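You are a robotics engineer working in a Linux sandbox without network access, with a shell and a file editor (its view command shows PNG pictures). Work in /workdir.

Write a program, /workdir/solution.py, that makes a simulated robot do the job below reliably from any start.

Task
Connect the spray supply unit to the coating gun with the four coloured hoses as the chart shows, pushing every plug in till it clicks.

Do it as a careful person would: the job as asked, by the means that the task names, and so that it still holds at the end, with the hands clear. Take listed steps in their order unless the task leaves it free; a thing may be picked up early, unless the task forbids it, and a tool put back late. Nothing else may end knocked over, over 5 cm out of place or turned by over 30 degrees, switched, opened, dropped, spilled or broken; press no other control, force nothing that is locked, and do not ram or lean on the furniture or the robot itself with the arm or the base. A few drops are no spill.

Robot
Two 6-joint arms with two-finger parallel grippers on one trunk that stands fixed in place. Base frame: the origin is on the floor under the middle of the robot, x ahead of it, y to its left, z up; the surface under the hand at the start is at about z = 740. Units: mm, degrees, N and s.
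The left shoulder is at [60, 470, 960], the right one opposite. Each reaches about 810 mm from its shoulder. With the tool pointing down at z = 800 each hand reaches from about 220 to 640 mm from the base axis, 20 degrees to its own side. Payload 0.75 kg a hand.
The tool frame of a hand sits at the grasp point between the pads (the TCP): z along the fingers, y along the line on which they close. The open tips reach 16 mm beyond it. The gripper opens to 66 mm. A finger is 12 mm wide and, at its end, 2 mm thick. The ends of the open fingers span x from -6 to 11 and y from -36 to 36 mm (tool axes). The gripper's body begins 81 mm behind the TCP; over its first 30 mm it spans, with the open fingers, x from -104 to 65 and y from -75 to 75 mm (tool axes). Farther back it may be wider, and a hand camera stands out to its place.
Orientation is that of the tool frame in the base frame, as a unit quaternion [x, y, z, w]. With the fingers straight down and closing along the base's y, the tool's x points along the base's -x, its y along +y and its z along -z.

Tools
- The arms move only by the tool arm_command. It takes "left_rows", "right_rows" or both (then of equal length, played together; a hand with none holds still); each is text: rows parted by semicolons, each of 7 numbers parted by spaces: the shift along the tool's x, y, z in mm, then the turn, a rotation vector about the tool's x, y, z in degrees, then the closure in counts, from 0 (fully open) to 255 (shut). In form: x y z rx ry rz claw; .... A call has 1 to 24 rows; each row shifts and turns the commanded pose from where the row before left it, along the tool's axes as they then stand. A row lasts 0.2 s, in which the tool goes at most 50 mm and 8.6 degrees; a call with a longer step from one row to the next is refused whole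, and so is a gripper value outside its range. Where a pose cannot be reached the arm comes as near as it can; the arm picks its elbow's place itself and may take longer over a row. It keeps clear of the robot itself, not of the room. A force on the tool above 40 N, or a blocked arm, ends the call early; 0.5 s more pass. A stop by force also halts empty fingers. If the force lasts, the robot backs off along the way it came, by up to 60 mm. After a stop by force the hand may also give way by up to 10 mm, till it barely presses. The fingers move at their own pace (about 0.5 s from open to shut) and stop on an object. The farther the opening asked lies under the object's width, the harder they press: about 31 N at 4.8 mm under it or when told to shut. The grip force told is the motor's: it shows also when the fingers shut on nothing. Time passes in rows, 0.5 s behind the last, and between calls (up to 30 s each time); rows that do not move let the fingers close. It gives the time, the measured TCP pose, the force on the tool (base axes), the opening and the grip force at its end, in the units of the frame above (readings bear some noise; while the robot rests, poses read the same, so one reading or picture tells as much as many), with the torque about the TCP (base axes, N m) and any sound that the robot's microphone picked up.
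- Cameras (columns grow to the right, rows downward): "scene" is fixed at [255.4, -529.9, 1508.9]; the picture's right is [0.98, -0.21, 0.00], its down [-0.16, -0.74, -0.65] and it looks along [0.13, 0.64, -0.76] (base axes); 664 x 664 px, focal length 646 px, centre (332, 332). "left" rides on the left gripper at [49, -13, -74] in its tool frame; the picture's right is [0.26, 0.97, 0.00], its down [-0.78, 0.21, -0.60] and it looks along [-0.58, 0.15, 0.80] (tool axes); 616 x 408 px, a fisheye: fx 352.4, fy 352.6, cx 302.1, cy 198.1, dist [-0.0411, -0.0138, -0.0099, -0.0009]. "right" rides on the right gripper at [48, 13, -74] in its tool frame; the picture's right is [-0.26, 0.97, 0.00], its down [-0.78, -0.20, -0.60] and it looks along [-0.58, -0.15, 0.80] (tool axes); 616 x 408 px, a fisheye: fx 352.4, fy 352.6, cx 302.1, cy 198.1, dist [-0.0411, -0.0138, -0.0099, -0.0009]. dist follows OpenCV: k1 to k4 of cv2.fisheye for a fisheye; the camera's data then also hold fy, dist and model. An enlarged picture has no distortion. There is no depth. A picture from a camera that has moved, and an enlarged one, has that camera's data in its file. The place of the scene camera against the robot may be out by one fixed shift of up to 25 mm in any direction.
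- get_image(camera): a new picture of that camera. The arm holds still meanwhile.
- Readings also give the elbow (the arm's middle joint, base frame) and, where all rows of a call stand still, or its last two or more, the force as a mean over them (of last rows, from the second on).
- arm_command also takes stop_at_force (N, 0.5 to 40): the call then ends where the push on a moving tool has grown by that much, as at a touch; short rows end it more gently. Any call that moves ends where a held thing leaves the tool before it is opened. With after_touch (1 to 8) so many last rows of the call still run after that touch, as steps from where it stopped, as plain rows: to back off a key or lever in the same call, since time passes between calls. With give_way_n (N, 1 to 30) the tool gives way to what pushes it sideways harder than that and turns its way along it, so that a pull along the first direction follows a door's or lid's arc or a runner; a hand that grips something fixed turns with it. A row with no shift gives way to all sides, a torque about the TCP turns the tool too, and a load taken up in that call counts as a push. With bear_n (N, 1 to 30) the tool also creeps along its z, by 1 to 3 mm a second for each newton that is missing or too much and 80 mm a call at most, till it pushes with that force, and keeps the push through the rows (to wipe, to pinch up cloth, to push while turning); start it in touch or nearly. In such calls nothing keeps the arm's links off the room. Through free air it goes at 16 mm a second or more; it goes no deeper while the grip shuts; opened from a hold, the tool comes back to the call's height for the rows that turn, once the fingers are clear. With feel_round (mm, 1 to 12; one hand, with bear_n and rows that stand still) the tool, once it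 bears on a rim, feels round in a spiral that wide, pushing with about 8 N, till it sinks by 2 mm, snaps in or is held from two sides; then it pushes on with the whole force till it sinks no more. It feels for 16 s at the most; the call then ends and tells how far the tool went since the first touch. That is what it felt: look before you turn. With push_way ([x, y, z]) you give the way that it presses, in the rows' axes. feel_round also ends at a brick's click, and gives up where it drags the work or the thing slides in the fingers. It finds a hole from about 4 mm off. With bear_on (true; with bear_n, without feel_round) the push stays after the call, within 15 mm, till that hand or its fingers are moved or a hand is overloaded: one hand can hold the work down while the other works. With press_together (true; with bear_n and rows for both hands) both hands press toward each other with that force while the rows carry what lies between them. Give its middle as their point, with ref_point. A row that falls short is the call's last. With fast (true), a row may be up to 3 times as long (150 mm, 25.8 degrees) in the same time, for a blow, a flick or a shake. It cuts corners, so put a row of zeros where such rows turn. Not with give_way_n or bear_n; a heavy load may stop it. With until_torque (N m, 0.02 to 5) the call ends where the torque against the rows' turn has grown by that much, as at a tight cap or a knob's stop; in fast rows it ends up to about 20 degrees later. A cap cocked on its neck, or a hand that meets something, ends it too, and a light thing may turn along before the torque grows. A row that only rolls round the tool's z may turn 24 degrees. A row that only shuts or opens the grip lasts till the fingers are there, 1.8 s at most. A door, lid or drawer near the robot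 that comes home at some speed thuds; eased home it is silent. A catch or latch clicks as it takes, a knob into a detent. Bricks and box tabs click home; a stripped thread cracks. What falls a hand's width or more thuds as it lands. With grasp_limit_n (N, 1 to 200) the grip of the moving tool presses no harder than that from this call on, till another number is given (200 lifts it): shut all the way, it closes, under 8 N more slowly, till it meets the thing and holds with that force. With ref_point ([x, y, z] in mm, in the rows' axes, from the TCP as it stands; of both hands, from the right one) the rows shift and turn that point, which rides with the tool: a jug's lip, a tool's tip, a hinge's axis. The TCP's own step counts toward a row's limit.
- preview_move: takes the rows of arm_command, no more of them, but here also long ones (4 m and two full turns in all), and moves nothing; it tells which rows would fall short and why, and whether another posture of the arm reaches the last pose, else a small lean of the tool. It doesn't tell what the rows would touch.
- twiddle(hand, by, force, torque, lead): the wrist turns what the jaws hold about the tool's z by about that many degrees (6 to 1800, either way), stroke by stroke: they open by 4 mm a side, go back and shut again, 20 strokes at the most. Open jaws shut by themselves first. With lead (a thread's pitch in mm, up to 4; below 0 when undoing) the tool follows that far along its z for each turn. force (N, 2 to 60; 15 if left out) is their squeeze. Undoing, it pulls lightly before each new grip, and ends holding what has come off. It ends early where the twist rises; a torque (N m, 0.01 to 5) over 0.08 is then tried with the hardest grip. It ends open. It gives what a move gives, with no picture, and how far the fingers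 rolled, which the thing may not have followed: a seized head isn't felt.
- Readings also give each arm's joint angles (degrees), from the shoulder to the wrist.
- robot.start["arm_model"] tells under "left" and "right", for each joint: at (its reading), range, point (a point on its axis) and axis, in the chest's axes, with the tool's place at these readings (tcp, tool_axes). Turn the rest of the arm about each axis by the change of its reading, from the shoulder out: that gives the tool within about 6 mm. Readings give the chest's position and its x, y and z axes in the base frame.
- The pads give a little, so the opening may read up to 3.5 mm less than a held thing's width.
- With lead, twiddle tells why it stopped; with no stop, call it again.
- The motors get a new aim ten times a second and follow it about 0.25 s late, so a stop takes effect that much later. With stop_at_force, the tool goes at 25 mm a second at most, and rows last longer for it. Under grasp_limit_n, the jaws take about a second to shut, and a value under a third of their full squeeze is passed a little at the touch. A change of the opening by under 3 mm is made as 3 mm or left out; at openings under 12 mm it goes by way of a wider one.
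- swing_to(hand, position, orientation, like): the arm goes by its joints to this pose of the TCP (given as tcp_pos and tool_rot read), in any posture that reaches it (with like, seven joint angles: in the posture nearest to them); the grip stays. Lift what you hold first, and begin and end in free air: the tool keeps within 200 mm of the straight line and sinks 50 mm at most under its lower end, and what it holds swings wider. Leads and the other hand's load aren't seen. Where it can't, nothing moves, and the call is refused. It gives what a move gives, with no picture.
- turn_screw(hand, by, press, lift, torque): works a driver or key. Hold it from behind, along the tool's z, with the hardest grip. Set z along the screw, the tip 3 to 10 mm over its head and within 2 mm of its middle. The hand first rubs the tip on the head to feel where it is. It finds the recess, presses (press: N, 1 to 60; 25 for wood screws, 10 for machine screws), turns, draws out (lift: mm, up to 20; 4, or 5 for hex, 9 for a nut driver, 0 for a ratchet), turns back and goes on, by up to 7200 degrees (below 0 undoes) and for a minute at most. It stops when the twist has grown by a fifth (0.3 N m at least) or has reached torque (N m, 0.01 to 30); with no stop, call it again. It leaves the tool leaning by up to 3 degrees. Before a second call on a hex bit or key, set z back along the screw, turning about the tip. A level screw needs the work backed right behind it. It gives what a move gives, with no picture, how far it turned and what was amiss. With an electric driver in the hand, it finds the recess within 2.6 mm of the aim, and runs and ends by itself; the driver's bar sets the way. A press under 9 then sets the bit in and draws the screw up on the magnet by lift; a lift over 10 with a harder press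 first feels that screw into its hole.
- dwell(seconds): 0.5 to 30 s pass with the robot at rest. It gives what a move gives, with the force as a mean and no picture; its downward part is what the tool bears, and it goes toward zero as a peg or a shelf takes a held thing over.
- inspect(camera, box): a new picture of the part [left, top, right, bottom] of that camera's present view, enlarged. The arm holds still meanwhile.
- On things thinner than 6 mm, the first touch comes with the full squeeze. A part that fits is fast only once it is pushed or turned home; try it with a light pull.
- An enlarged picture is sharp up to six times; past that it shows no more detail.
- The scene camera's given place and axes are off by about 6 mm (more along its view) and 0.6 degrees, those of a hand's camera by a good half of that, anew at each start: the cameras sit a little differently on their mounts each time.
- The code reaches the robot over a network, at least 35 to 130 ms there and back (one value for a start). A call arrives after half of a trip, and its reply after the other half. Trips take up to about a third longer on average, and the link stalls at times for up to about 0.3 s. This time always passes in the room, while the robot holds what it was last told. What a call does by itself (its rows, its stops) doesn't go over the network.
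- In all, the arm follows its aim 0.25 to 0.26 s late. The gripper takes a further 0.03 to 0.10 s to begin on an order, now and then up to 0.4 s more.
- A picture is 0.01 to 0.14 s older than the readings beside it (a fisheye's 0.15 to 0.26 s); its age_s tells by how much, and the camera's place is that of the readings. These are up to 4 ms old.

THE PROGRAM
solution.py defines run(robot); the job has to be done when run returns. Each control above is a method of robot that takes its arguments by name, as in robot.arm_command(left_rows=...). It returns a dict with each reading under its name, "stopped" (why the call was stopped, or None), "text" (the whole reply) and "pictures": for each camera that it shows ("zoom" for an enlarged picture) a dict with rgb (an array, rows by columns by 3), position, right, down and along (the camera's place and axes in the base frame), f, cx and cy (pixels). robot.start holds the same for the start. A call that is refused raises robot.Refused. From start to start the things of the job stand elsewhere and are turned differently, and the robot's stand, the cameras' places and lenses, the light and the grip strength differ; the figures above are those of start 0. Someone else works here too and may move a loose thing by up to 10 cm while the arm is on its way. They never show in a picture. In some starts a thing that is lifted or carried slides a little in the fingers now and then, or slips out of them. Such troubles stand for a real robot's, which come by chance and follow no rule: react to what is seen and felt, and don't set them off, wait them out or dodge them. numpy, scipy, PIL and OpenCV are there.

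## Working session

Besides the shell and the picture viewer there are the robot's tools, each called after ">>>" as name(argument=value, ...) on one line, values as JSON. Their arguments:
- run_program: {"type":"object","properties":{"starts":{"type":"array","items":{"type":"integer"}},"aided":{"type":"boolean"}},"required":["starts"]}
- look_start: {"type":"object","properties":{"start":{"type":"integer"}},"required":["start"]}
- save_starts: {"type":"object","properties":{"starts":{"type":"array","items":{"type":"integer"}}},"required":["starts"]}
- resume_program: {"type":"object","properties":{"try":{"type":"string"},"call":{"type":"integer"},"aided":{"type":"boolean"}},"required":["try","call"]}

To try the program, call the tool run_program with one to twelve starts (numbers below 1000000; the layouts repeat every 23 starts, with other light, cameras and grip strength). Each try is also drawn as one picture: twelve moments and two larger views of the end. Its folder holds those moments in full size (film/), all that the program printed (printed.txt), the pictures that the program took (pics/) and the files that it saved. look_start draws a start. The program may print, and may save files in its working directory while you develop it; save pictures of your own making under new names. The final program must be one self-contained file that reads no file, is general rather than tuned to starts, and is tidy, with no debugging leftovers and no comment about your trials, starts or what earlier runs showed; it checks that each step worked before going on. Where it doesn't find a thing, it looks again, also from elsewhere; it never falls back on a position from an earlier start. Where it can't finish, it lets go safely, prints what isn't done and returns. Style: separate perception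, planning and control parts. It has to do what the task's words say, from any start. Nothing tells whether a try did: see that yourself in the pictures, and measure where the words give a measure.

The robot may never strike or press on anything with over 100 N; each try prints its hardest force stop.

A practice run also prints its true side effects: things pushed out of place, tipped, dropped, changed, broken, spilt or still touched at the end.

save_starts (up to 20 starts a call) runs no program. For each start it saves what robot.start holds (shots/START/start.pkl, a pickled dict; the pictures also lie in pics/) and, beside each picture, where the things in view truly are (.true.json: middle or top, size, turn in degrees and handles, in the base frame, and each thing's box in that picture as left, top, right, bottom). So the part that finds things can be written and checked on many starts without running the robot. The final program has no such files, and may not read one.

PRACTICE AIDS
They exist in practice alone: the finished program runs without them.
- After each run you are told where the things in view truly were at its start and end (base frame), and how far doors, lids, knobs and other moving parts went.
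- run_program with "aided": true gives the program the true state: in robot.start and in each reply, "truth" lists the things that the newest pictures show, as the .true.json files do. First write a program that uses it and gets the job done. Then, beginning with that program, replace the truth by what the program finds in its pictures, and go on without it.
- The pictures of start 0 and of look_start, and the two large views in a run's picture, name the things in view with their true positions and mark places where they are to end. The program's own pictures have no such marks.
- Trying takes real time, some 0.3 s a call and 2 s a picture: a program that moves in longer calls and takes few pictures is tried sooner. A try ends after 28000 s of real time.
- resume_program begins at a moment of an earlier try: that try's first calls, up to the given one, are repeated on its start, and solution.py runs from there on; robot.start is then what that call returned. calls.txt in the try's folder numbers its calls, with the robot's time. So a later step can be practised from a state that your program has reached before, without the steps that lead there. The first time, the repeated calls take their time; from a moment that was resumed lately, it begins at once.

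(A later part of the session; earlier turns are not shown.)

```bash
cd /workdir; cat parts/30_arm.py parts/90_dev.py; cat dev/lg.sh
```

```text
# ======================================================================================================
# Control
# ======================================================================================================

class Setback(Exception):
    """A step did not work out."""


def pose_in(reply, side):
    return Pose(np.array(reply[f'{side}_tcp_pos'], float), Rotation.from_quat(reply[f'{side}_tool_rot']).as_matrix())


def camera_in(picture):
    axes = np.transpose([picture['right'], picture['down'], picture['along']])
    return Pose(np.array(picture['position'], float), Rotation.from_matrix(axes).as_matrix())


class Lags:
    """How far each joint trails its command: by a sag, and by friction against the way it last went."""

    def __init__(self):
        self.values = np.array([[0, -0.45, 0.05, 0, 0, 0], [0.22, 1.15, 0.5, 0.22, 0.22, 0.2]]).T
        self.doubts = np.tile(np.diag([0.3, 0.15]) ** 2, (6, 1, 1))

    def expected(self, ways):
        return self.values[:, 0] + ways * self.values[:, 1]

    def learn(self, seen, ways, travel):
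        """A Kalman filter for each joint."""
        self.doubts += np.diag([0.02, 0.008]) ** 2 * (1 + travel / 3)
        for k in np.flatnonzero(ways):
            slope = np.array([1, ways[k]])
            gain = self.doubts[k] @ slope / (slope @ self.doubts[k] @ slope + 0.1 ** 2)
            self.values[k] += gain * np.clip(seen[k] - slope @ self.values[k], -1, 1)
            self.doubts[k] -= np.outer(gain, slope @ self.doubts[k])
        self.values[:, 1] = self.values[:, 1].clip(0.05)


class Arm:
    """One arm with its gripper and camera. Poses are the true ones, as far as the bench knows them."""
    STIFFNESS = np.array([2.8, 2.8, 2.8, 1.5, 2.4, 2.8])  # of the joints, in N m per degree
    LONGEST_TURN = 15.0  # of a joint, in one row

    def __init__(self, robot, side, bench):
        self.robot, self.side, self.bench = robot, side, bench
        self.lags = Lags()
        self.sounds = []
        self.take_in(robot.start)
        self.command, self.asked_opening = self.read, FULL_OPENING
        self.given_mount = self.mount = self.read.inverse() @ camera_in(robot.start['pictures'][side])
        self.cast = colour_cast(View(robot.start['pictures'][side], self.read, self.mount, self.opening))

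    @property
    def chain(self):
        return self.bench.chains[self.side]

    @property
    def pose(self):
        return self.chain.forward(self.joints)[0]

    def command_for(self, joints):
        return self.chain.given.forward(joints)[0]

    def call(self, control, **arguments):
        try:
            return getattr(self.robot, control)(**arguments)
        except self.robot.Refused as refusal:
            raise Setback(f'the robot refused a call: {refusal}') from refusal

    def take_in(self, reply):
        self.read = pose_in(reply, self.side)
        self.joints = self.chain.given.solve(self.read, np.array(reply[f'{self.side}_joint angles'])[Chain.MOVING])[0]
        self.opening = reply[f'{self.side}_opening']
        self.force = np.array(reply[f'{self.side}_force'])
        self.stopped = reply['stopped']
        self.sounds += re.findall(r'heard: (.*)', reply['text'])

    def view_of(self, picture):
        joints = self.chain.given.solve(camera_in(picture) @ self.given_mount.inverse(), self.joints)[0]
        return View(picture, self.chain.forward(joints)[0], self.mount, self.opening, joints, self.cast)

    def look(self, points=None):
        """A new picture; with points, an enlarged one of the part that holds them."""
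        if points is None:
            return self.view_of(self.call('get_image', camera=self.side)['pictures'][self.side])
        whole = View(self.robot.start['pictures'][self.side], self.pose, self.mount, self.opening)
        pixels = whole.project(points)
        half = np.clip(np.ptp(pixels, axis=0).max() / 2 + 4, 52, whole.size.min() / 2 - 1)
        middle = np.clip((pixels.min(0) + pixels.max(0)) / 2, half, whole.size - half)
        box = [int(value) for value in (*(middle - half), *(middle + half))]
        return self.view_of(self.call('inspect', camera=self.side, box=box)['pictures']['zoom'])

    def rows(self, start, commands, longest=45.0, widest=8.3):
        claw = round(255 * (1 - self.asked_opening / FULL_OPENING))
        rows = []
        for before, command in zip([start, *commands], commands):
            step = before.inverse() @ command
            count = int(max(np.linalg.norm(step.p) / longest, np.linalg.norm(turn_of(step.R)) / widest)) + 1
            part = turn_of(step.R) / count
            rows += [' '.join(f'{value:.3f}' for value in (*step.p @ turn(k * part) / count, *part)) + f' {claw}'
                     for k in range(count)]
        return rows

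    def send(self, commands):
        """Commands these poses, a row each, and holds the last for one more. Returns whether all rows ran."""
        rows, self.command = self.rows(self.command, [*commands, commands[-1]]), commands[-1]
        for first in range(0, len(rows), 24):
            reply = self.call('arm_command', **{f'{self.side}_rows': ';'.join(rows[first:first + 24])})
            self.take_in(reply)
            if self.stopped or 'out of reach' in reply['text']:
                self.command = self.read
                return False
        return True

    def course(self, stops, stride):
        """The commands that take the hand through these poses: each joint is led by as much as it is going to trail.

        Also returns each joint's last angle, and how far it goes since it last turns back.
        """
        stops, joints = [self.pose, *stops], self.joints
        runs, commands = np.zeros(6), []
        for pose in (pose for a, b in zip(stops, stops[1:]) for pose in self.chain.between(a, b, stride)):
            last, (joints, _) = joints, self.chain.solve(pose, joints)
            step = joints - last
            runs = np.where(step * runs >= 0, runs + step, np.where(np.abs(step) > 0.04, step, runs))
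            lead = self.lags.expected(np.sign(runs) * (np.abs(runs) > 0.04))
            between = np.linspace(last, joints, int(np.abs(step).max() / self.LONGEST_TURN) + 2)[1:]
            commands += [self.command_for(each + lead) for each in between]
        return commands, joints, runs

    def can_go(self, *stops):
        """Whether the robot would let the hand get to the last of these poses."""
        commands = self.course(stops, 60.0)[0]
        rows = self.rows(self.command, commands[::-(len(commands) // 20 + 1)][::-1], 500, 90)
        reply = self.call('preview_move', **{f'{self.side}_rows': ';'.join(rows)})
        return not re.search(rf'row {len(rows)}\b', reply['text'])

    def move(self, *stops, stride=30.0):
        before = self.joints
        commands, joints, runs = self.course(stops, stride)
        complete = self.send(commands)
        if self.stopped:
            raise Setback(f'the {self.side} arm was stopped: {self.stopped}')
        ways = np.sign(runs) * (np.abs(runs) > 0.04)
        seen = self.chain.given.solve(self.command, joints)[0] - self.joints
        if not complete or np.abs(seen - self.lags.expected(ways)).max() > 2.5:
            self.relax()
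            if np.linalg.norm(self.pose.p - stops[-1].p) > 25:
                raise Setback(f'the {self.side} arm did not get to its place')
            return
        moved, direct = self.joints - before, np.abs(joints - before - runs) < 0.01
        went = np.where(direct & (np.abs(moved) > 0.06), np.sign(moved), ways * (direct | (np.abs(runs) > 0.5)))
        self.lags.learn(seen, went, np.abs(moved).sum())

    def reach(self, pose, within, point=np.zeros(3)):
        """Goes slowly to the pose, and corrects till the point (in the tool frame) is that near its place."""
        for _ in range(4):
            self.move(pose, stride=10.0)
            miss = np.linalg.norm(self.pose.place(point) - pose.place(point))
            if miss < within:
                return
        if miss > within + 3:
            raise Setback(f'the {self.side} arm did not get to its place')

    def push(self, pose, point, force):
        """Aims at the pose, pushes the point (in the tool frame) ahead with the force for a moment, and eases off."""
        joints = self.chain.solve(pose, self.joints)[0]
        slopes = self.chain.forward(joints)[1]
        ways = np.clip(3000 * np.linalg.pinv(slopes)[:, 0], -1, 1) * np.sign(force)
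        levers = slopes[0] + np.cross(slopes[3:].T, pose.R @ point)[:, 0] / Chain.HAND_LENGTH
        pressing = self.command_for(joints + self.lags.expected(ways) + levers / 1000 * force / self.STIFFNESS)
        self.send([pressing] * 4 + [self.command_for(joints + self.lags.expected(0))])

    def travel(self, goal, boxes):
        self.move(*route(self.chain, self.pose, goal, max(self.opening, self.asked_opening), boxes))

    def grip(self, opening):
        self.asked_opening = opening
        self.send([self.command] * 2)

    def relax(self):
        """Takes the push off the joints."""
        self.send([self.command_for(self.joints + self.lags.expected(0))])
        self.anchor()

    def anchor(self):
        """Gives the robot the present command as an absolute pose, since a hard contact may have changed its own."""
        with suppress(self.robot.Refused):
            self.take_in(self.robot.swing_to(hand=self.side, position=self.command.p.tolist(),
                                             orientation=Rotation.from_matrix(self.command.R).as_quat().tolist(),
                                             like=np.insert(self.joints, 2, 0).tolist()))

    def heard(self, sound):
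        return any(sound in each for each in self.sounds)


# ---- development hooks
import pickle, time, traceback, os
np.set_printoptions(suppress=True, precision=1, linewidth=200)
_log = open('log.txt', 'w', buffering=1)
_S = dict(n=0, truth=None, t=0, calls=0)
def LOG(*a): print('%5.1f #%d' % (_S['t'], _S['calls']), *a, file=_log)
def _dots(im, uv, col=(255, 0, 255), r=1.2):
    for u in np.reshape(uv, (-1, 2)):
        if np.abs(u).max() < 5000: cv2.circle(im, (int(round(u[0] * 16)), int(round(u[1] * 16))), int(r * 16), col, -1, cv2.LINE_AA, 4)
    return im
def _im(v):
    if '_dbg' not in v.picture:
        v.picture['_dbg'] = v.picture['rgb'][..., ::-1].copy()
    return v.picture['_dbg']
def _save(v): cv2.imwrite('v%03d.jpg' % v.picture.get('_n', 0), _im(v)[::-1, ::-1])
def _tr(v, colour, p):
    t = v.picture.get('_truth')
    if isinstance(t, dict): t = t.get('things', t)
    c = [o for o in t or [] if o['name'] == colour + ' hose plug']
    if not c: return ''
    o = min(c, key=lambda o: np.linalg.norm(np.array(o['centre']) - p))
    return 'TRUE %s yaw %s tilt %s ERR %s' % (o['centre'], o['yaw'] + 90, o['tilt'], p - o['centre'])
def _wrap(owner, name, after=None, before=None):
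    get = owner.__getitem__ if isinstance(owner, dict) else lambda n: getattr(owner, n)
    f = get(name)
    def g(*a, **k):
        if before: before(*a, **k)
        r = f(*a, **k)
        if after: after(r, *a, **k)
        return r
    if isinstance(owner, dict): owner[name] = g
    else: setattr(owner, name, g)
def _plug(r, v, colour, prior, *a):
    p, su, ma = r; loc = v.hand.inverse() @ p
    LOG('  fit_plug v%d' % v.picture.get('_n', 0), colour, p.p, 'head %.1f tilt %.1f' % (p.heading, np.degrees(np.arcsin(p.R[2, 0]))), 'moved', p.p - prior.p, 'inhand', loc.p, 'pitch %.1f sup %.2f match %.2f' % (np.degrees(np.arcsin(loc.R[2, 0])), su, ma), _tr(v, colour, p.p))
    _dots(_im(v), v.project(p.place(plug_outline(v, p)[:, :3]))); _save(v)
def _plugs(r, v, colour, *a):
    for p, m in r:
        LOG('  found v%d' % v.picture.get('_n', 0), colour, p.p, 'head %.0f match %.2f' % (p.heading, m), _tr(v, colour, p.p))
        _dots(_im(v), v.project(p.place(np.array([[x, 0, 0.] for x in (0, 10, 20, 25, 30)]))), (0, 255, 255))
    _save(v)
def _ring(r, v, guess, radius, spread, *a):
    if spread[0] == 6: LOG('  fit_ring v%d' % v.picture.get('_n', 0), r[0], 'guess', guess, 'sup %.2f' % r[1])
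    v.picture['_sup'] = max(v.picture.get('_sup', 0), r[1]); _S['sup'] = v.picture['_sup']
    if spread[0] < 6 and r[1] < v.picture['_sup']: return
    _dots(_im(v), v.project(arc(r[0], radius, Y_AXIS, Z_AXIS, np.arange(0, 360, 15))[:, :3]), (255, 0, 0)); _save(v)
def _rings(r, v, *a):
    _dots(_im(v), v.project(r), (0, 255, 0), 2); _save(v)
def _clut(r, v, *a):
    _dots(_im(v), v.project(r), (0, 128, 255), .6); _save(v)
_G = globals()
_wrap(_G, 'fit_plug', _plug); _wrap(_G, 'find_plugs', _plugs); _wrap(_G, 'fit_ring', _ring); _wrap(_G, 'find_rings', _rings); _wrap(_G, 'clutter', _clut)
_wrap(_G, 'socket_row', lambda r, v, u: LOG('  row', u, np.reshape(r, (-1, 3))[:, :2].ravel()))
_wrap(_G, 'measure_mount', lambda r, v: LOG('  mount', r.p))
_wrap(_G, 'find_in_socket', _plugs); _wrap(_G, 'stand_out', lambda r, v, c, s, *a: LOG('  stand_out', c, '%.1f' % r))
_wrap(_G, 'likeness', lambda r, *a: _S.setdefault('lk', []).append(round(float(r), 2))); _wrap(_G, 'read_column', lambda r, *a: LOG('  column', r and {k: int(v) for k, v in r.items()}, _S.pop('lk')))
_wrap(_G, 'chart_fields', lambda r, *a: LOG('  fields', [(c, p.mean((0, 1))) for c, p in r.items()]))
_wrap(_G, 'plan_spot', lambda r, *a: LOG('  spot', r and (r.p, r.heading)))
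_wrap(Bench, 'add_rings', lambda r, b, *a: LOG('  bench', b.middles, a[0], a[3], 'off', b.chains[a[0]].given.rest - b.chains[a[0]].rest, (b.chains[a[0]].given.tool.inverse() @ b.chains[a[0]].tool).p))
def _mv(r, arm, *stops, **k):
    g = stops[-1]
    LOG(' ', arm.side[0], 'move', g.p, arm.chain.angles(g), 'err', arm.pose.p - g.p, turn_of(arm.pose.R @ g.R.T), 'F', arm.force, 'open', arm.opening)
_wrap(Arm, 'move', _mv)
def _push(r, arm, g, pt, f):
    q = arm.chain.solve(g, arm.joints)[0]; h = _S.get('home') or g
    LOG(' ', arm.side[0], 'push', f, 'off', arm.pose.p - h.p, turn_of(arm.pose.R @ h.R.T), 'dq', np.round(10 * (arm.joints - q)), 'F', arm.force, arm.sounds, arm.stopped or '')
_wrap(Arm, 'push', _push)
_wrap(Arm, 'can_go', lambda r, arm, *s: r or LOG('  CANNOT GO', arm.side, s[-1].p, arm.chain.angles(s[-1]), _S['text'][:230]))
_raw = open('raw.txt', 'w', buffering=1)
def _take(r, arm, reply):
    if not hasattr(arm, 'command'): return
    c = arm.chain.given.solve(arm.command, arm.joints)[0]; sl = arm.chain.forward(arm.joints)[1]
    arm.tau = sl.T @ np.r_[arm.force / 1000, np.array(reply[arm.side + '_moment']) / Chain.HAND_LENGTH]
    arm.dq = c - arm.joints
    _raw.write(' '.join([str(_S['calls']), '01'[arm.side == 'right'], '01'[bool(arm.stopped)]] + ['%.3f' % x for x in (*arm.joints, *arm.dq, *arm.tau, *arm.force)]) + '\n')
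_wrap(Arm, 'take_in', _take)
_wrap(Arm, 'grip', lambda r, arm, o: LOG(' ', arm.side[0], 'grip', o, arm.opening))
_wrap(Arm, 'relax', lambda r, arm: LOG(' ', arm.side[0], 'relax', arm.pose.p, arm.force))
def _look(v, arm, *a):
    v.picture['_cast'] = v.cast
    pickle.dump(({k: x for k, x in v.picture.items() if k not in ('_dbg', 'rgb')}, v.hand.p, v.hand.R, v.mount.p, v.mount.R, v.opening, arm.side, {k: m for k, m in arm.bench.middles.items()}), open('v%03d.pkl' % v.picture['_n'], 'wb'))
    cv2.imwrite('r%03d.png' % v.picture['_n'], v.picture['rgb'][..., ::-1]); _save(v)
_wrap(Arm, 'look', _look)
_wrap(Job, 'plan', lambda r, j, l, o, *a: LOG('  plan', r.side, r.grasp, 'cost %.1f' % r.cost, r.plugs_in, len(o)))
_wrap(Job, 'connect', before=lambda j, l, s: LOG('CONNECT', l, l.tries, 'PRESHIFT' * bool(s)))
_wrap(_G, 'crossings', lambda r, *a: LOG('  crossings', r))
_wrap(_G, 'slide_free', lambda r, *a: r.any() and LOG('  SLIDE', r))
_wrap(Arm, 'anchor', before=lambda arm: _S.update(before=arm.read.p), after=lambda r, arm: np.linalg.norm(arm.read.p - _S['before']) > 2 and LOG('  anchor moved', arm.read.p - _S['before']))
_wrap(Job, 'push_home', before=lambda j, arm, grip, socket, roll: _S.update(home=plugging_pose(grip, socket, roll)) or LOG('  PUSH socket', socket, 'sup %.2f' % _S.get('sup', 0), 'vs bench', socket - min((l.socket for l in j.links), key=lambda s: np.linalg.norm(s - socket)), 'roll %.0f' % roll, 'grip', grip.p, arm.chain.angles(grip)))
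_print = print
class _Cut(BaseException): pass
def print(*a, **k):
    _print(*a, **k)
    if 'file' not in k:
        LOG('PRINT', *a); _S['prints'] = _S.get('prints', 0) + 1
def _enc(o):
    if isinstance(o, _Robot): return ('@robot',)
    if isinstance(o, Bench) and _S.get('inb'): return ('@bench',)
    if isinstance(o, View): return None
    if isinstance(o, Chain): return ('@chain', o.side, o.rest, o.tool.p, o.tool.R)
    if type(o).__name__ in _G and type(o) is _G[type(o).__name__] and type(o).__module__ == Pose.__module__:
        return ('@obj', type(o).__name__, {k: _enc(v) for k, v in o.__dict__.items() if k not in ('sightings', 'other', 'under')})
    if isinstance(o, dict): return {k: _enc(v) for k, v in o.items()}
    if isinstance(o, list): return [_enc(v) for v in o]
    return o
def _dec(o, robot):
    if isinstance(o, tuple) and o and isinstance(o[0], str):
        if o[0] == '@robot': return robot
        if o[0] == '@chain':
            c = Chain(robot.start, o[1]).corrected(np.zeros(12)); c.rest = o[2]; c.tool = Pose(o[3], o[4]); return c
        if o[0] == '@obj':
            x = object.__new__(_G[o[1]]); x.__dict__.update({k: _dec(v, robot) for k, v in o[2].items()}); return x
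    if isinstance(o, dict): return {k: _dec(v, robot) for k, v in o.items()}
    if isinstance(o, list): return [_dec(v, robot) for v in o]
    return o
def _dump(name):
    def f(job, *a):
        pickle.dump((name, _enc(job), _enc(list(a)), dict(_S, truth=None, home=None)), open('s%03d.pkl' % _S['calls'], 'wb'))
    return f
for _n in ('connect', 'push_home'): _wrap(Job, _n, before=_dump(_n))
def _load(robot, folder, call):
    name, job, args, S = pickle.load(open(f'/workdir/runs/{folder}/s{call:03d}.pkl', 'rb'))
    robot.start = pickle.load(open(f'/workdir/runs/{folder}/start.pkl', 'rb'))
    _S.update(calls=S['calls'], t=S['t'])
    job = _dec(job, robot); args = _dec(args, robot); job.bench.sightings = []
    for arm in job.arms.values(): arm.bench = job.bench
    for a, b in zip(job.links[::2], job.links[1::2]): a.other, b.other, a.under, b.under = b, a, set(), set()
    return job, [job.arms[a.side] if isinstance(a, Arm) else next(l for l in job.links if str(l) == str(a)) if isinstance(a, Link) else a for a in args]
class _Robot:
    def __init__(s, r): s._r = r; s.start = r.start; s.Refused = r.Refused
    def __getattr__(s, name):
        def f(**k):
            if _S.get('prints', 0) >= MAXPRINT or time.time() - _S['t0'] > MAXTIME: raise _Cut()
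            t = time.time()
            r = getattr(s._r, name)(**k); _S['calls'] += 1; _S['t'] = r.get('t', _S['t'])
            _T[name] = _T.get(name, np.zeros(2)) + [1, time.time() - t]
            for p in (r.get('pictures') or {}).values():
                p['_n'] = _S['calls']; p['_truth'] = r.get('truth')
            _S['text'] = r['text']; h = re.findall(r'heard: .*', r['text'])
            h += re.findall(r'out of reach.*', r['text']) if name == 'arm_command' else []
            if h or r.get('stopped'): LOG('   ', h, r.get('stopped'))
            return r
        return f
_run = run; _T = {}
MAXPRINT, MAXTIME = 6, 2300
def run(robot):
    _S['t0'] = time.time(); robot = _Robot(robot)
    try:
        if 'experiment' in _G: experiment(robot)
        else: _run(robot)
    except _Cut: _print('CUT')
    except Exception: _print(traceback.format_exc())
    if 'arm_model' in robot.start: pickle.dump({k: v for k, v in robot.start.items()}, open('start.pkl', 'wb'))
    _print('real %.0f s from %s, sim %.0f s, %d calls' % (time.time() - _S['t0'], time.strftime('%H:%M:%S', time.gmtime(_S['t0'])), _S['t'], _S['calls']), _T)
#!/bin/bash
# lg.sh run from to : compact log
awk -v a=$2 -v b=$3 '{n=substr($2,2)+0} n>=a && n<=b' /workdir/runs/$1/log.txt | sed -E 's/^ *[0-9.]+ //; s/ +/ /g; s/\[ /[/g; s/ \]/]/g; s/\. / /g; s/\.\]/]/g; s/ \(the readings are.*//; s/Grasp\(skew=([^,]*), pitch=([^,]*), roll=([^,]*), along=([^,]*), opening=([^)]*)\)/G(\1,\2,\3,\4,\5)/; s/the force on the tool passed its limit/force/' | cut -c1-${W:-190}
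```

```bash
cd /workdir; cat runs/040_start1031/printed.txt; ls runs/040_start1031 | head -50; wc -l runs/040_start1031/log.txt
```

```text
red hose to socket 3 of the supply unit: the plug did not click in
blue hose to socket 1 of the supply unit: the plug lies badly in the fingers
blue hose to socket 1 of the supply unit: the plug was not found
blue hose to socket 1 of the supply unit: the plug was not found
blue hose to socket 1 of the supply unit: the plug was not found
blue hose to socket 1 of the supply unit: the plug was not found
CUT
real 1793 s from 21:41:19, sim 794 s, 514 calls {'arm_command': array([ 314. , 1164.4]), 'get_image': array([101. , 258.2]), 'inspect': array([ 55. , 160.4]), 'preview_move': array([19. , 21.6]), 'swing_to': array([25. , 46.6])}
calls.txt
film
film.png
log.txt
pics
printed.txt
r003.png
r005.png
r007.png
r009.png
r011.png
r012.png
r014.png
r016.png
r019.png
r022.png
r023.png
r026.png
r028.png
r030.png
r032.png
r034.png
r035.png
r037.png
r038.png
r040.png
r042.png
r044.png
r047.png
r049.png
r051.png
r054.png
r055.png
r058.png
r060.png
r075.png
r078.png
r079.png
r082.png
r090.png
r092.png
r094.png
r104.png
r107.png
r108.png
r111.png
r117.png
r119.png
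r121.png
r131.png
579 runs/040_start1031/log.txt
```

```bash
cd /workdir; grep -n -E "CONNECT|PRINT|snap|pop|thud" runs/040_start1031/log.txt | cut -c1-150 | grep -v " push "
```

```text
102: 99.5 #51 CONNECT yellow hose to socket 1 of the gun unit 1 PRESHIFT
124:131.3 #72 CONNECT yellow hose to socket 2 of the supply unit 1 
152:170.2 #98     ['heard: snap'] stopped in row 4 (left hand): the force on the tool passed its limit at 40 N (the readings are from after the stop);
157:173.7 #101 CONNECT yellow hose to socket 1 of the gun unit 2 
193:223.4 #134     ['heard: snap'] stopped in row 4 (right hand): the force on the tool passed its limit at 40 N (the readings are from after the stop
210:246.5 #146 CONNECT white hose to socket 2 of the gun unit 1 
235:279.9 #168     ['heard: snap'] stopped in row 3 (right hand): the force on the tool passed its limit at 40 N (the readings are from after the stop
239:283.4 #171 CONNECT blue hose to socket 3 of the gun unit 1 
263:312.8 #193     ['heard: snap'] stopped in row 3 (right hand): the force on the tool passed its limit at 40 N (the readings are from after the stop
268:316.3 #196 CONNECT red hose to socket 4 of the gun unit 1 
291:344.1 #216     ['heard: snap'] stopped in row 4 (right hand): the force on the tool passed its limit at 40 N (the readings are from after the stop
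298:348.9 #220 CONNECT white hose to socket 4 of the supply unit 1 
324:380.8 #243     ['heard: snap'] stopped in row 3 (left hand): the force on the tool passed its limit at 40 N (the readings are from after the stop)
332:386.7 #248 CONNECT red hose to socket 3 of the supply unit 1 
415:469.3 #311 PRINT red hose to socket 3 of the supply unit: the plug did not click in
416:469.3 #311 CONNECT red hose to socket 3 of the supply unit 2 
440:501.2 #333     ['heard: snap'] stopped in row 3 (left hand): the force on the tool passed its limit at 40 N (the readings are from after the stop)
446:507.3 #338 CONNECT blue hose to socket 1 of the supply unit 1 
495:563.3 #379 PRINT blue hose to socket 1 of the supply unit: the plug lies badly in the fingers
496:563.3 #379 CONNECT blue hose to socket 1 of the supply unit 2 
515:620.5 #412 PRINT blue hose to socket 1 of the supply unit: the plug was not found
516:620.5 #412 CONNECT blue hose to socket 1 of the supply unit 3 
536:679.2 #446 PRINT blue hose to socket 1 of the supply unit: the plug was not found
537:679.2 #446 CONNECT blue hose to socket 1 of the supply unit 4 
557:736.2 #480 PRINT blue hose to socket 1 of the supply unit: the plug was not found
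558:736.2 #480 CONNECT blue hose to socket 1 of the supply unit 5 
578:794.2 #514 PRINT blue hose to socket 1 of the supply unit: the plug was not found
579:794.2 #514 CONNECT blue hose to socket 1 of the supply unit 6 
```

View /workdir/runs/040_start1031/film.png

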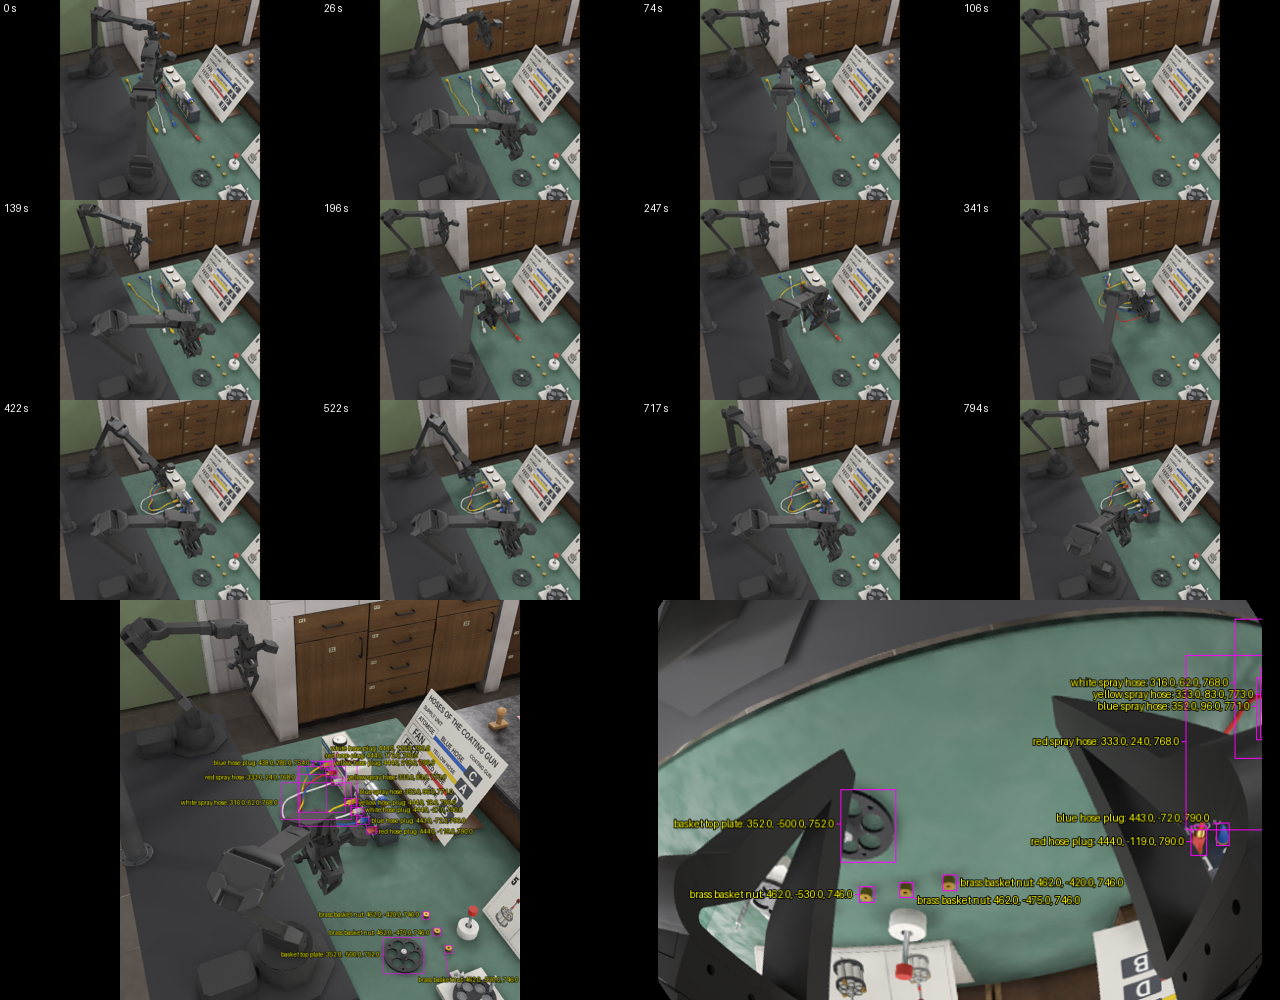

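```bash
cd /workdir; W=230 dev/lg.sh 040_start1031 248 337
```

```text
#248 found v248 red [273.5 240.6 748.5] head 92 match 0.93 
#248 found v248 blue [276.3 332.7 748.4] head 99 match 0.92 
#248 CONNECT red hose to socket 3 of the supply unit 1 
#249 plan left G(0,22,0,-3,28) cost 0.0 True 0
#250 l move [288.7 188.9 850] [90 -10 0] err [-1.4 2.7 0.8] [-0.2 0.2 0.1] F [2.2 -0.8 7] open 65.8
#251 found v251 red [271.3 239.2 748.5] head 89 match 0.69 
#252 fit_plug v252 red [272.6 240 749.4] head 86.3 tilt 5.9 moved [1.3 0.8 0.9] inhand [-65.1 14.5 91.5] pitch -15.9 sup 0.41 match 0.71 
#253 plan left G(0,22,0,-3,28) cost 0.0 True 176
#253 spot (array([329.6, 279.2, 748.5]), np.float64(89.36695651221055))
#254 l move [271.1 223.2 791.1] [89.4 22 0] err [2 -1 -0.7] [0.1 -0.7 0.4] F [2.1 -4.6 6.2] open 27.7
#255 fit_plug v255 red [273.3 237.9 749.7] head 87.6 tilt 1.3 moved [2 -1.3 1.1] inhand [0.9 1 43.7] pitch 20.9 sup 0.49 match 0.49 
#256 l move [272.9 228.6 775.6] [87.6 22 0] err [1.2 0.6 0.6] [0.1 -0 -0.3] F [2.5 -4.3 5.6] open 27.7
#257 l move [273.2 235.4 758.9] [87.6 22 0] err [-0.2 -0.5 0.4] [-0 -0.2 0.2] F [1.3 -5.1 4.8] open 27.7
#258 l grip 0 15.4
#259 l move [271.8 214.6 809.9] [87.8 22 -0.2] err [-0.4 -3.1 -3.3] [-0.2 0.4 -0.1] F [-0.4 4 -10.2] open 15.4
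#261 fit_plug v261 red [272.4 212.2 799] head 87.7 tilt 0.7 moved [0 -1.2 -0.1] inhand [2.2 -0.1 9] pitch 21.1 sup 0.59 match 0.12 
#262 l move [402.3 169.8 799.3] [-0 23.1 0] err [-2.4 0.1 -0.9] [0.3 0.4 0] F [-10.4 9.1 4.9] open 15.4
#263 fit_plug v263 red [401.3 170.3 789.3] head 0.4 tilt 1.5 moved [0 0 -0.1] inhand [2.2 -0 9.1] pitch 21.2 sup 0.81 match 0.68 
#263 fit_ring v263 [456.2 178.2 791.9] guess [459.6 178.3 790.5] sup 0.75
#264 l move [415.9 178.2 800.8] [-0.4 23.2 0.2] err [-2.4 0.4 -0.9] [-0.2 0.2 0] F [-11.8 8.6 3] open 15.4
#265 fit_plug v265 red [415.2 178.6 790.6] head 0.1 tilt 1.9 moved [0 0 -0] inhand [2.2 0 9.1] pitch 21.2 sup 0.85 match 0.64 
#265 PUSH socket [456.7 178.8 791.8] sup 0.80 vs bench [-2.9 0.4 1.3] roll -0 grip [-1.3 -0 9.3] [-0.4 21.2 0.2]
#266 l move [429.3 178.7 801.5] [-0.4 23.2 0.2] err [1 -0.6 -0.5] [-0.1 -0.1 0] F [-12.8 10.5 2.6] open 15.4
#267 l move [437.8 178.7 801.5] [-0.4 23.2 0.2] err [-2.3 0.4 -1.3] [0.1 0.3 0.1] F [-15.3 11 2.7] open 15.4
#268 [] stopped in row 3 (left hand): force at 40 N
#268 l push 17 off [-5.2 -0.2 -0.7] [-0.1 0.6 1.3] dq [3 1 -1 7 7 10] F [0.3 -0.4 1.1] [] stopped in row 3 (left hand): force at 40 N
#269 [] stopped in row 3 (left hand): force at 40 N
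#269 l push 20 off [-5.1 -0.5 -0.3] [-0.2 0.9 1.9] dq [3 2 -4 11 11 11] F [-4.3 2.9 0.1] [] stopped in row 3 (left hand): force at 40 N
#270 l push 20 off [-3.7 -0.4 -0.8] [-0.3 -2 1.1] dq [2 1 1 -3 1 16] F [1.2 -9.3 -1.6] [] 
#271 [] stopped in row 3 (left hand): force at 40 N
#271 l push 20 off [-3.8 -1 -0.6] [-0.8 -0.7 3.3] dq [4 -1 8 -16 -9 34] F [5.3 -7.9 3.1] [] stopped in row 3 (left hand): force at 40 N
#272 [] stopped in row 3 (left hand): force at 40 N
#272 l push 20 off [-4.2 -0.9 -0.4] [-1.2 0.9 2.9] dq [3 4 -8 11 15 43] F [0.4 -2.7 4.8] [] stopped in row 3 (left hand): force at 40 N
#273 [] stopped in row 4 (left hand): force at 40 N
#273 l push 20 off [-4.8 -1.3 0.4] [-1.2 2.3 3.1] dq [3 -0 1 2 2 35] F [0.7 -1.9 3.4] [] stopped in row 4 (left hand): force at 40 N
#274 [] stopped in row 4 (left hand): force at 45 N
#274 l push 24 off [-4.5 -1.4 0.2] [-0.9 1.6 3.8] dq [1 4 -12 26 19 15] F [-4.7 2.5 1.2] [] stopped in row 4 (left hand): force at 45 N
#275 l push -2 off [-24.3 0.1 2.3] [-1.2 1.1 3.2] dq [-2 -6 8 -6 -8 -0] F [-3.1 2 -7.1] [] 
#276 l move [399.3 178.7 800.7] [-0.4 23.2 0.2] err [2.8 0.7 5.6] [-0.3 -0.8 -0.4] F [10.9 -11.7 -6] open 13.9
#278 l move [416.3 178.7 800.7] [-0.4 23.2 0.2] err [-0.2 -0.8 -0.9] [-0.2 0 0.2] F [-11.8 11.3 1.9] open 13.9
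#279 fit_plug v279 red [416.5 178.1 790.3] head 0.8 tilt 0.9 moved [-1.3 -0 -0.2] inhand [3.5 -0 8.8] pitch 22.4 sup 0.83 match 0.85 
#279 PUSH socket [456.8 178.8 791.7] sup 0.80 vs bench [-2.8 0.5 1.2] roll -0 grip [-0.1 -0.1 9.5] [-0.9 22.4 0.4]
#280 l move [430.6 178.7 801.6] [-0.9 24.4 0.4] err [0.2 -1.2 0] [0.1 0 0.1] F [-12 11 1.9] open 13.9
#281 l move [439.1 178.7 801.6] [-0.9 24.4 0.4] err [-2.5 0.4 -1.3] [-0 0.3 0.1] F [-16 11.4 4] open 13.9
#282 [] stopped in row 3 (left hand): force at 40 N
#282 l push 17 off [-5.2 -0.6 -0.6] [-0.4 1 2] dq [2 2 -4 14 10 9] F [1.4 -4.3 2.6] [] stopped in row 3 (left hand): force at 40 N
#283 [] stopped in row 4 (left hand): force at 40 N
#283 l push 20 off [-5.4 -0.6 -0.5] [-0.4 1 2] dq [2 2 -3 14 10 10] F [-1.6 0 0.6] [] stopped in row 4 (left hand): force at 40 N
#284 l push 20 off [-4.6 -0.2 -0.8] [-0.2 -1.7 1.3] dq [3 1 -0 1 5 15] F [-4.9 -1.4 -4.2] [] 
#285 [] stopped in row 3 (left hand): force at 40 N
#285 l push 20 off [-4.8 -0.9 0.4] [-0.6 -0.2 3.4] dq [4 -2 6 -8 -2 26] F [4.3 -9.3 2.8] [] stopped in row 3 (left hand): force at 40 N
#286 [] stopped in row 4 (left hand): force at 44 N
#286 l push 20 off [-5.4 -0.6 0.5] [-0.9 1 2.2] dq [4 2 -7 14 17 34] F [-3.2 1.3 2.1] [] stopped in row 4 (left hand): force at 44 N
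#287 [] stopped in row 3 (left hand): force at 40 N
#287 l push 20 off [-5.5 -0.9 1] [-1 2.3 3.3] dq [5 -1 1 -0 6 39] F [5 -7.4 4.2] [] stopped in row 3 (left hand): force at 40 N
#288 [] stopped in row 4 (left hand): force at 47 N
#288 l push 24 off [-5.1 -1 0.8] [-1.1 1.4 3.6] dq [1 1 -8 26 16 15] F [-2.4 1.3 2] [] stopped in row 4 (left hand): force at 47 N
#289 l push -2 off [-24.4 -1.2 -0.7] [-1.1 1.2 3] dq [-1 2 2 -5 -6 -1] F [0.5 -1.7 -6.1] [] 
#290 l move [400.6 178.7 800.8] [-0.9 24.4 0.4] err [3.3 -1.6 2.8] [-0 -0.6 -0.4] F [11.3 -11.1 -7.5] open 13.9
#292 l move [417.6 178.7 800.8] [-0.9 24.4 0.4] err [1.2 0.9 -0.3] [-0.3 0 -0.1] F [-12.1 9.7 2.6] open 13.9
#293 fit_plug v293 red [418.8 179.8 790.7] head -0.0 tilt -1.1 moved [-0.3 -0 -0.2] inhand [3.9 -0 8.8] pitch 25.4 sup 0.79 match 0.83 
#293 PUSH socket [457.1 178.5 791.7] sup 0.79 vs bench [-2.5 0.2 1.2] roll -0 grip [-0.3 -0.1 9.6] [-0.9 25.4 0.4]
#294 l move [430.7 178.5 801.8] [-0.9 27.4 0.5] err [-0.1 -0.7 -0.6] [0.2 0.2 0.4] F [-10.3 9.8 5.4] open 13.9
#295 l move [439.2 178.5 801.8] [-0.9 27.4 0.5] err [-2.2 0.1 -1.8] [-0 0.3 0.4] F [-16.2 13.4 4.8] open 13.9
#296 [] stopped in row 3 (left hand): force at 40 N
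#296 l push 17 off [-5 0 -0.9] [-0.1 0.7 1.3] dq [2 2 -1 10 7 5] F [-2.6 1.2 0.4] [] stopped in row 3 (left hand): force at 40 N
#297 [] stopped in row 3 (left hand): force at 40 N
#297 l push 20 off [-5 0 -0.7] [-0.1 0.8 1.4] dq [2 1 -2 13 8 4] F [-1.7 1.1 0.8] [] stopped in row 3 (left hand): force at 40 N
#298 l push 20 off [-3.2 0.3 -0.7] [-0.7 -1.9 1.5] dq [1 1 1 -1 1 19] F [-1.1 -9.8 -2.4] [] 
#299 [] stopped in row 3 (left hand): force at 40 N
#299 l push 20 off [-3.3 -0.9 -0.2] [-1.5 0.2 4.1] dq [-0 -1 3 3 -5 24] F [3.6 -8.2 1.9] [] stopped in row 3 (left hand): force at 40 N
#300 [] stopped in row 4 (left hand): force at 43 N
#300 l push 20 off [-3.7 -0.6 -0.3] [-1.4 0.8 3.3] dq [4 5 -10 14 19 44] F [-3.6 1.1 1.1] [] stopped in row 4 (left hand): force at 43 N
#301 [] stopped in row 3 (left hand): force at 40 N
#301 l push 20 off [-3.9 -0.8 0.4] [-1.7 2.2 4.4] dq [4 1 -1 1 6 50] F [2 -4.6 0.9] [] stopped in row 3 (left hand): force at 40 N
#302 [] stopped in row 4 (left hand): force at 48 N
#302 l push 24 off [-3.8 -0.6 0] [-1.2 1.4 3.8] dq [0 3 -10 30 16 12] F [-1.9 0.9 1.3] [] stopped in row 4 (left hand): force at 48 N
#303 l push -2 off [-22.7 0 -1.4] [-1 1.4 3.3] dq [-2 2 -0 -2 -3 -5] F [-0.4 0.7 -6.4] [] 
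#304 l move [400.7 178.5 801] [-0.9 27.4 0.5] err [3.3 -0.4 2.2] [-0.4 -0.6 -0.5] F [9.8 -11.9 -6.5] open 13.9
#305 anchor moved [-2.6 0 -0.8]
#306 l move [401.4 178.1 802.4] [-0.8 27.6 0.2] err [-0.1 0.1 0] [-0 0 -0] F [0.8 0.5 0.1] open 13.9
#307 l move [329.5 263.9 789.2] [89.4 22 0] err [-0.5 0.4 0.9] [-0.2 0.1 0.3] F [2.5 -4.7 4.9] open 13.9
#308 l move [329.6 275.2 761.4] [89.4 22 0] err [0.8 -0.3 0.4] [-0.3 0.1 0.1] F [2.4 -5.7 4.8] open 13.9
#309 l grip 28 27.7
#310 l move [330.3 250.3 825.9] [90 22.1 -0.2] err [-1.7 0.1 -6.2] [0.7 0.7 -0.4] F [-1.7 3.7 -9.4] open 27.7
#311 PRINT red hose to socket 3 of the supply unit: the plug did not click in
#311 CONNECT red hose to socket 3 of the supply unit 2 
#312 l move [272.2 221.6 974.9] [0 -18 0] err [0.6 0.7 0.4] [0.6 -0.4 0.2] F [-10.5 11.7 -4.7] open 65.8
#313 found v313 red [324.3 267.4 748.5] head 72 match 0.95 
#314 plan left G(0,22,0,-3,28) cost 0.0 True 0
#315 l move [311.6 215 849.9] [60 -10 0] err [-0 -0.5 0.9] [0 0 -0.2] F [2.8 -1.7 5.7] open 65.8
#316 found v316 red [323.4 268 748.5] head 72 match 0.95 
#317 fit_plug v317 red [323.1 266.9 751.1] head 70.9 tilt 1.3 moved [-0.3 -1.1 2.7] inhand [-67.2 16.4 89.9] pitch -11.0 sup 0.68 match 0.93 
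#318 plan left G(0,22,-10,-3,22) cost 8.3 True 202
#318 spot (array([374.6, 266.9, 748.5]), np.float64(70.8632886866388))
#319 l move [310.4 253.6 794.6] [70.9 22 -10] err [0.4 0.8 1.1] [-0.4 0.2 0.5] F [2.2 -3.2 5.5] open 21.8
#320 fit_plug v320 red [322.2 265.3 750.8] head 71.2 tilt -0.2 moved [-0.9 -1.6 -0.3] inhand [4.3 1 47.5] pitch 22.0 sup 0.86 match 0.92 
#321 l move [314.5 257.4 777.9] [71.2 22 -10] err [-1.2 0.2 -0.1] [0.2 -0.1 -0] F [0.5 -2 6.3] open 21.8
#322 l move [319.3 262.7 761.8] [71.2 22 -10] err [0.1 -1.2 0.4] [0 -0.1 -0.2] F [2.3 -4.9 5.5] open 21.8
#323 l grip 0 14.1
#324 l move [304.3 245.1 812.2] [71 22.1 -10.1] err [0.7 -2.2 -1.3] [0.4 0.2 -0.5] F [0 2.9 -11.8] open 14.1
#326 fit_plug v326 red [308.9 244.9 799.9] head 70.8 tilt 0.2 moved [1 1.1 -3.6] inhand [1.2 0 13.4] pitch 22.1 sup 0.78 match 0.74 
#327 l move [399.5 169.8 802.8] [-0.2 24.1 0] err [-3.7 3.8 -3.9] [0.8 0.6 -0] F [-10.4 9.3 4.9] open 14.1
#328 fit_plug v328 red [399.6 173.9 786.3] head 0.5 tilt 1.0 moved [-0.2 0 0.1] inhand [1.4 0.1 13.3] pitch 22.4 sup 0.74 match 0.72 
#328 fit_ring v328 [456.1 178 791.8] guess [459.6 178.3 789.5] sup 0.76
#329 l move [413.1 177.9 804.1] [-0.7 24.4 0.2] err [-3.2 0.4 -2.5] [-0.1 0.3 0.3] F [-12.5 9.4 4.9] open 14.1
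#330 fit_plug v330 red [414 178.6 788.4] head 0.2 tilt 1.9 moved [0.1 0 -0] inhand [1.4 0.1 13.3] pitch 22.3 sup 0.81 match 0.71 
#330 PUSH socket [456.5 178.5 791.4] sup 0.81 vs bench [-3.1 0.2 0.9] roll -0 grip [-3.8 -0.1 12.8] [-0.6 22.3 0.3]
#331 l move [426.5 178.5 804.5] [-0.6 24.3 0.2] err [-2.6 -0.6 -0.8] [-0.1 0.1 -0.5] F [-13.5 10.6 2.4] open 14.1
#332 l move [435 178.5 804.5] [-0.6 24.3 0.2] err [-2.4 0.1 -1.3] [0.4 0.3 0.1] F [-15.8 13 4.2] open 13.9
#333 ['heard: snap'] stopped in row 3 (left hand): force at 40 N
#333 l push 17 off [-0.4 0.3 -0.1] [0 0.1 0.5] dq [-1 3 -4 1 3 2] F [10.4 -7.9 0.1] ['snap'] stopped in row 3 (left hand): force at 40 N
#334 l grip 26 26.0
#335 l move [411 178.6 866.7] [-0.1 24.1 0.2] err [-0.2 -4.3 12.6] [-1.1 -1 -0.1] F [11.1 -11.8 -5.2] open 26.0
#337 l move [272.2 336.6 974.9] [0 -18 0] err [2.7 1.9 0.5] [0.1 -0.6 0.1] F [11.3 -7.7 -0.9] open 66.0
```

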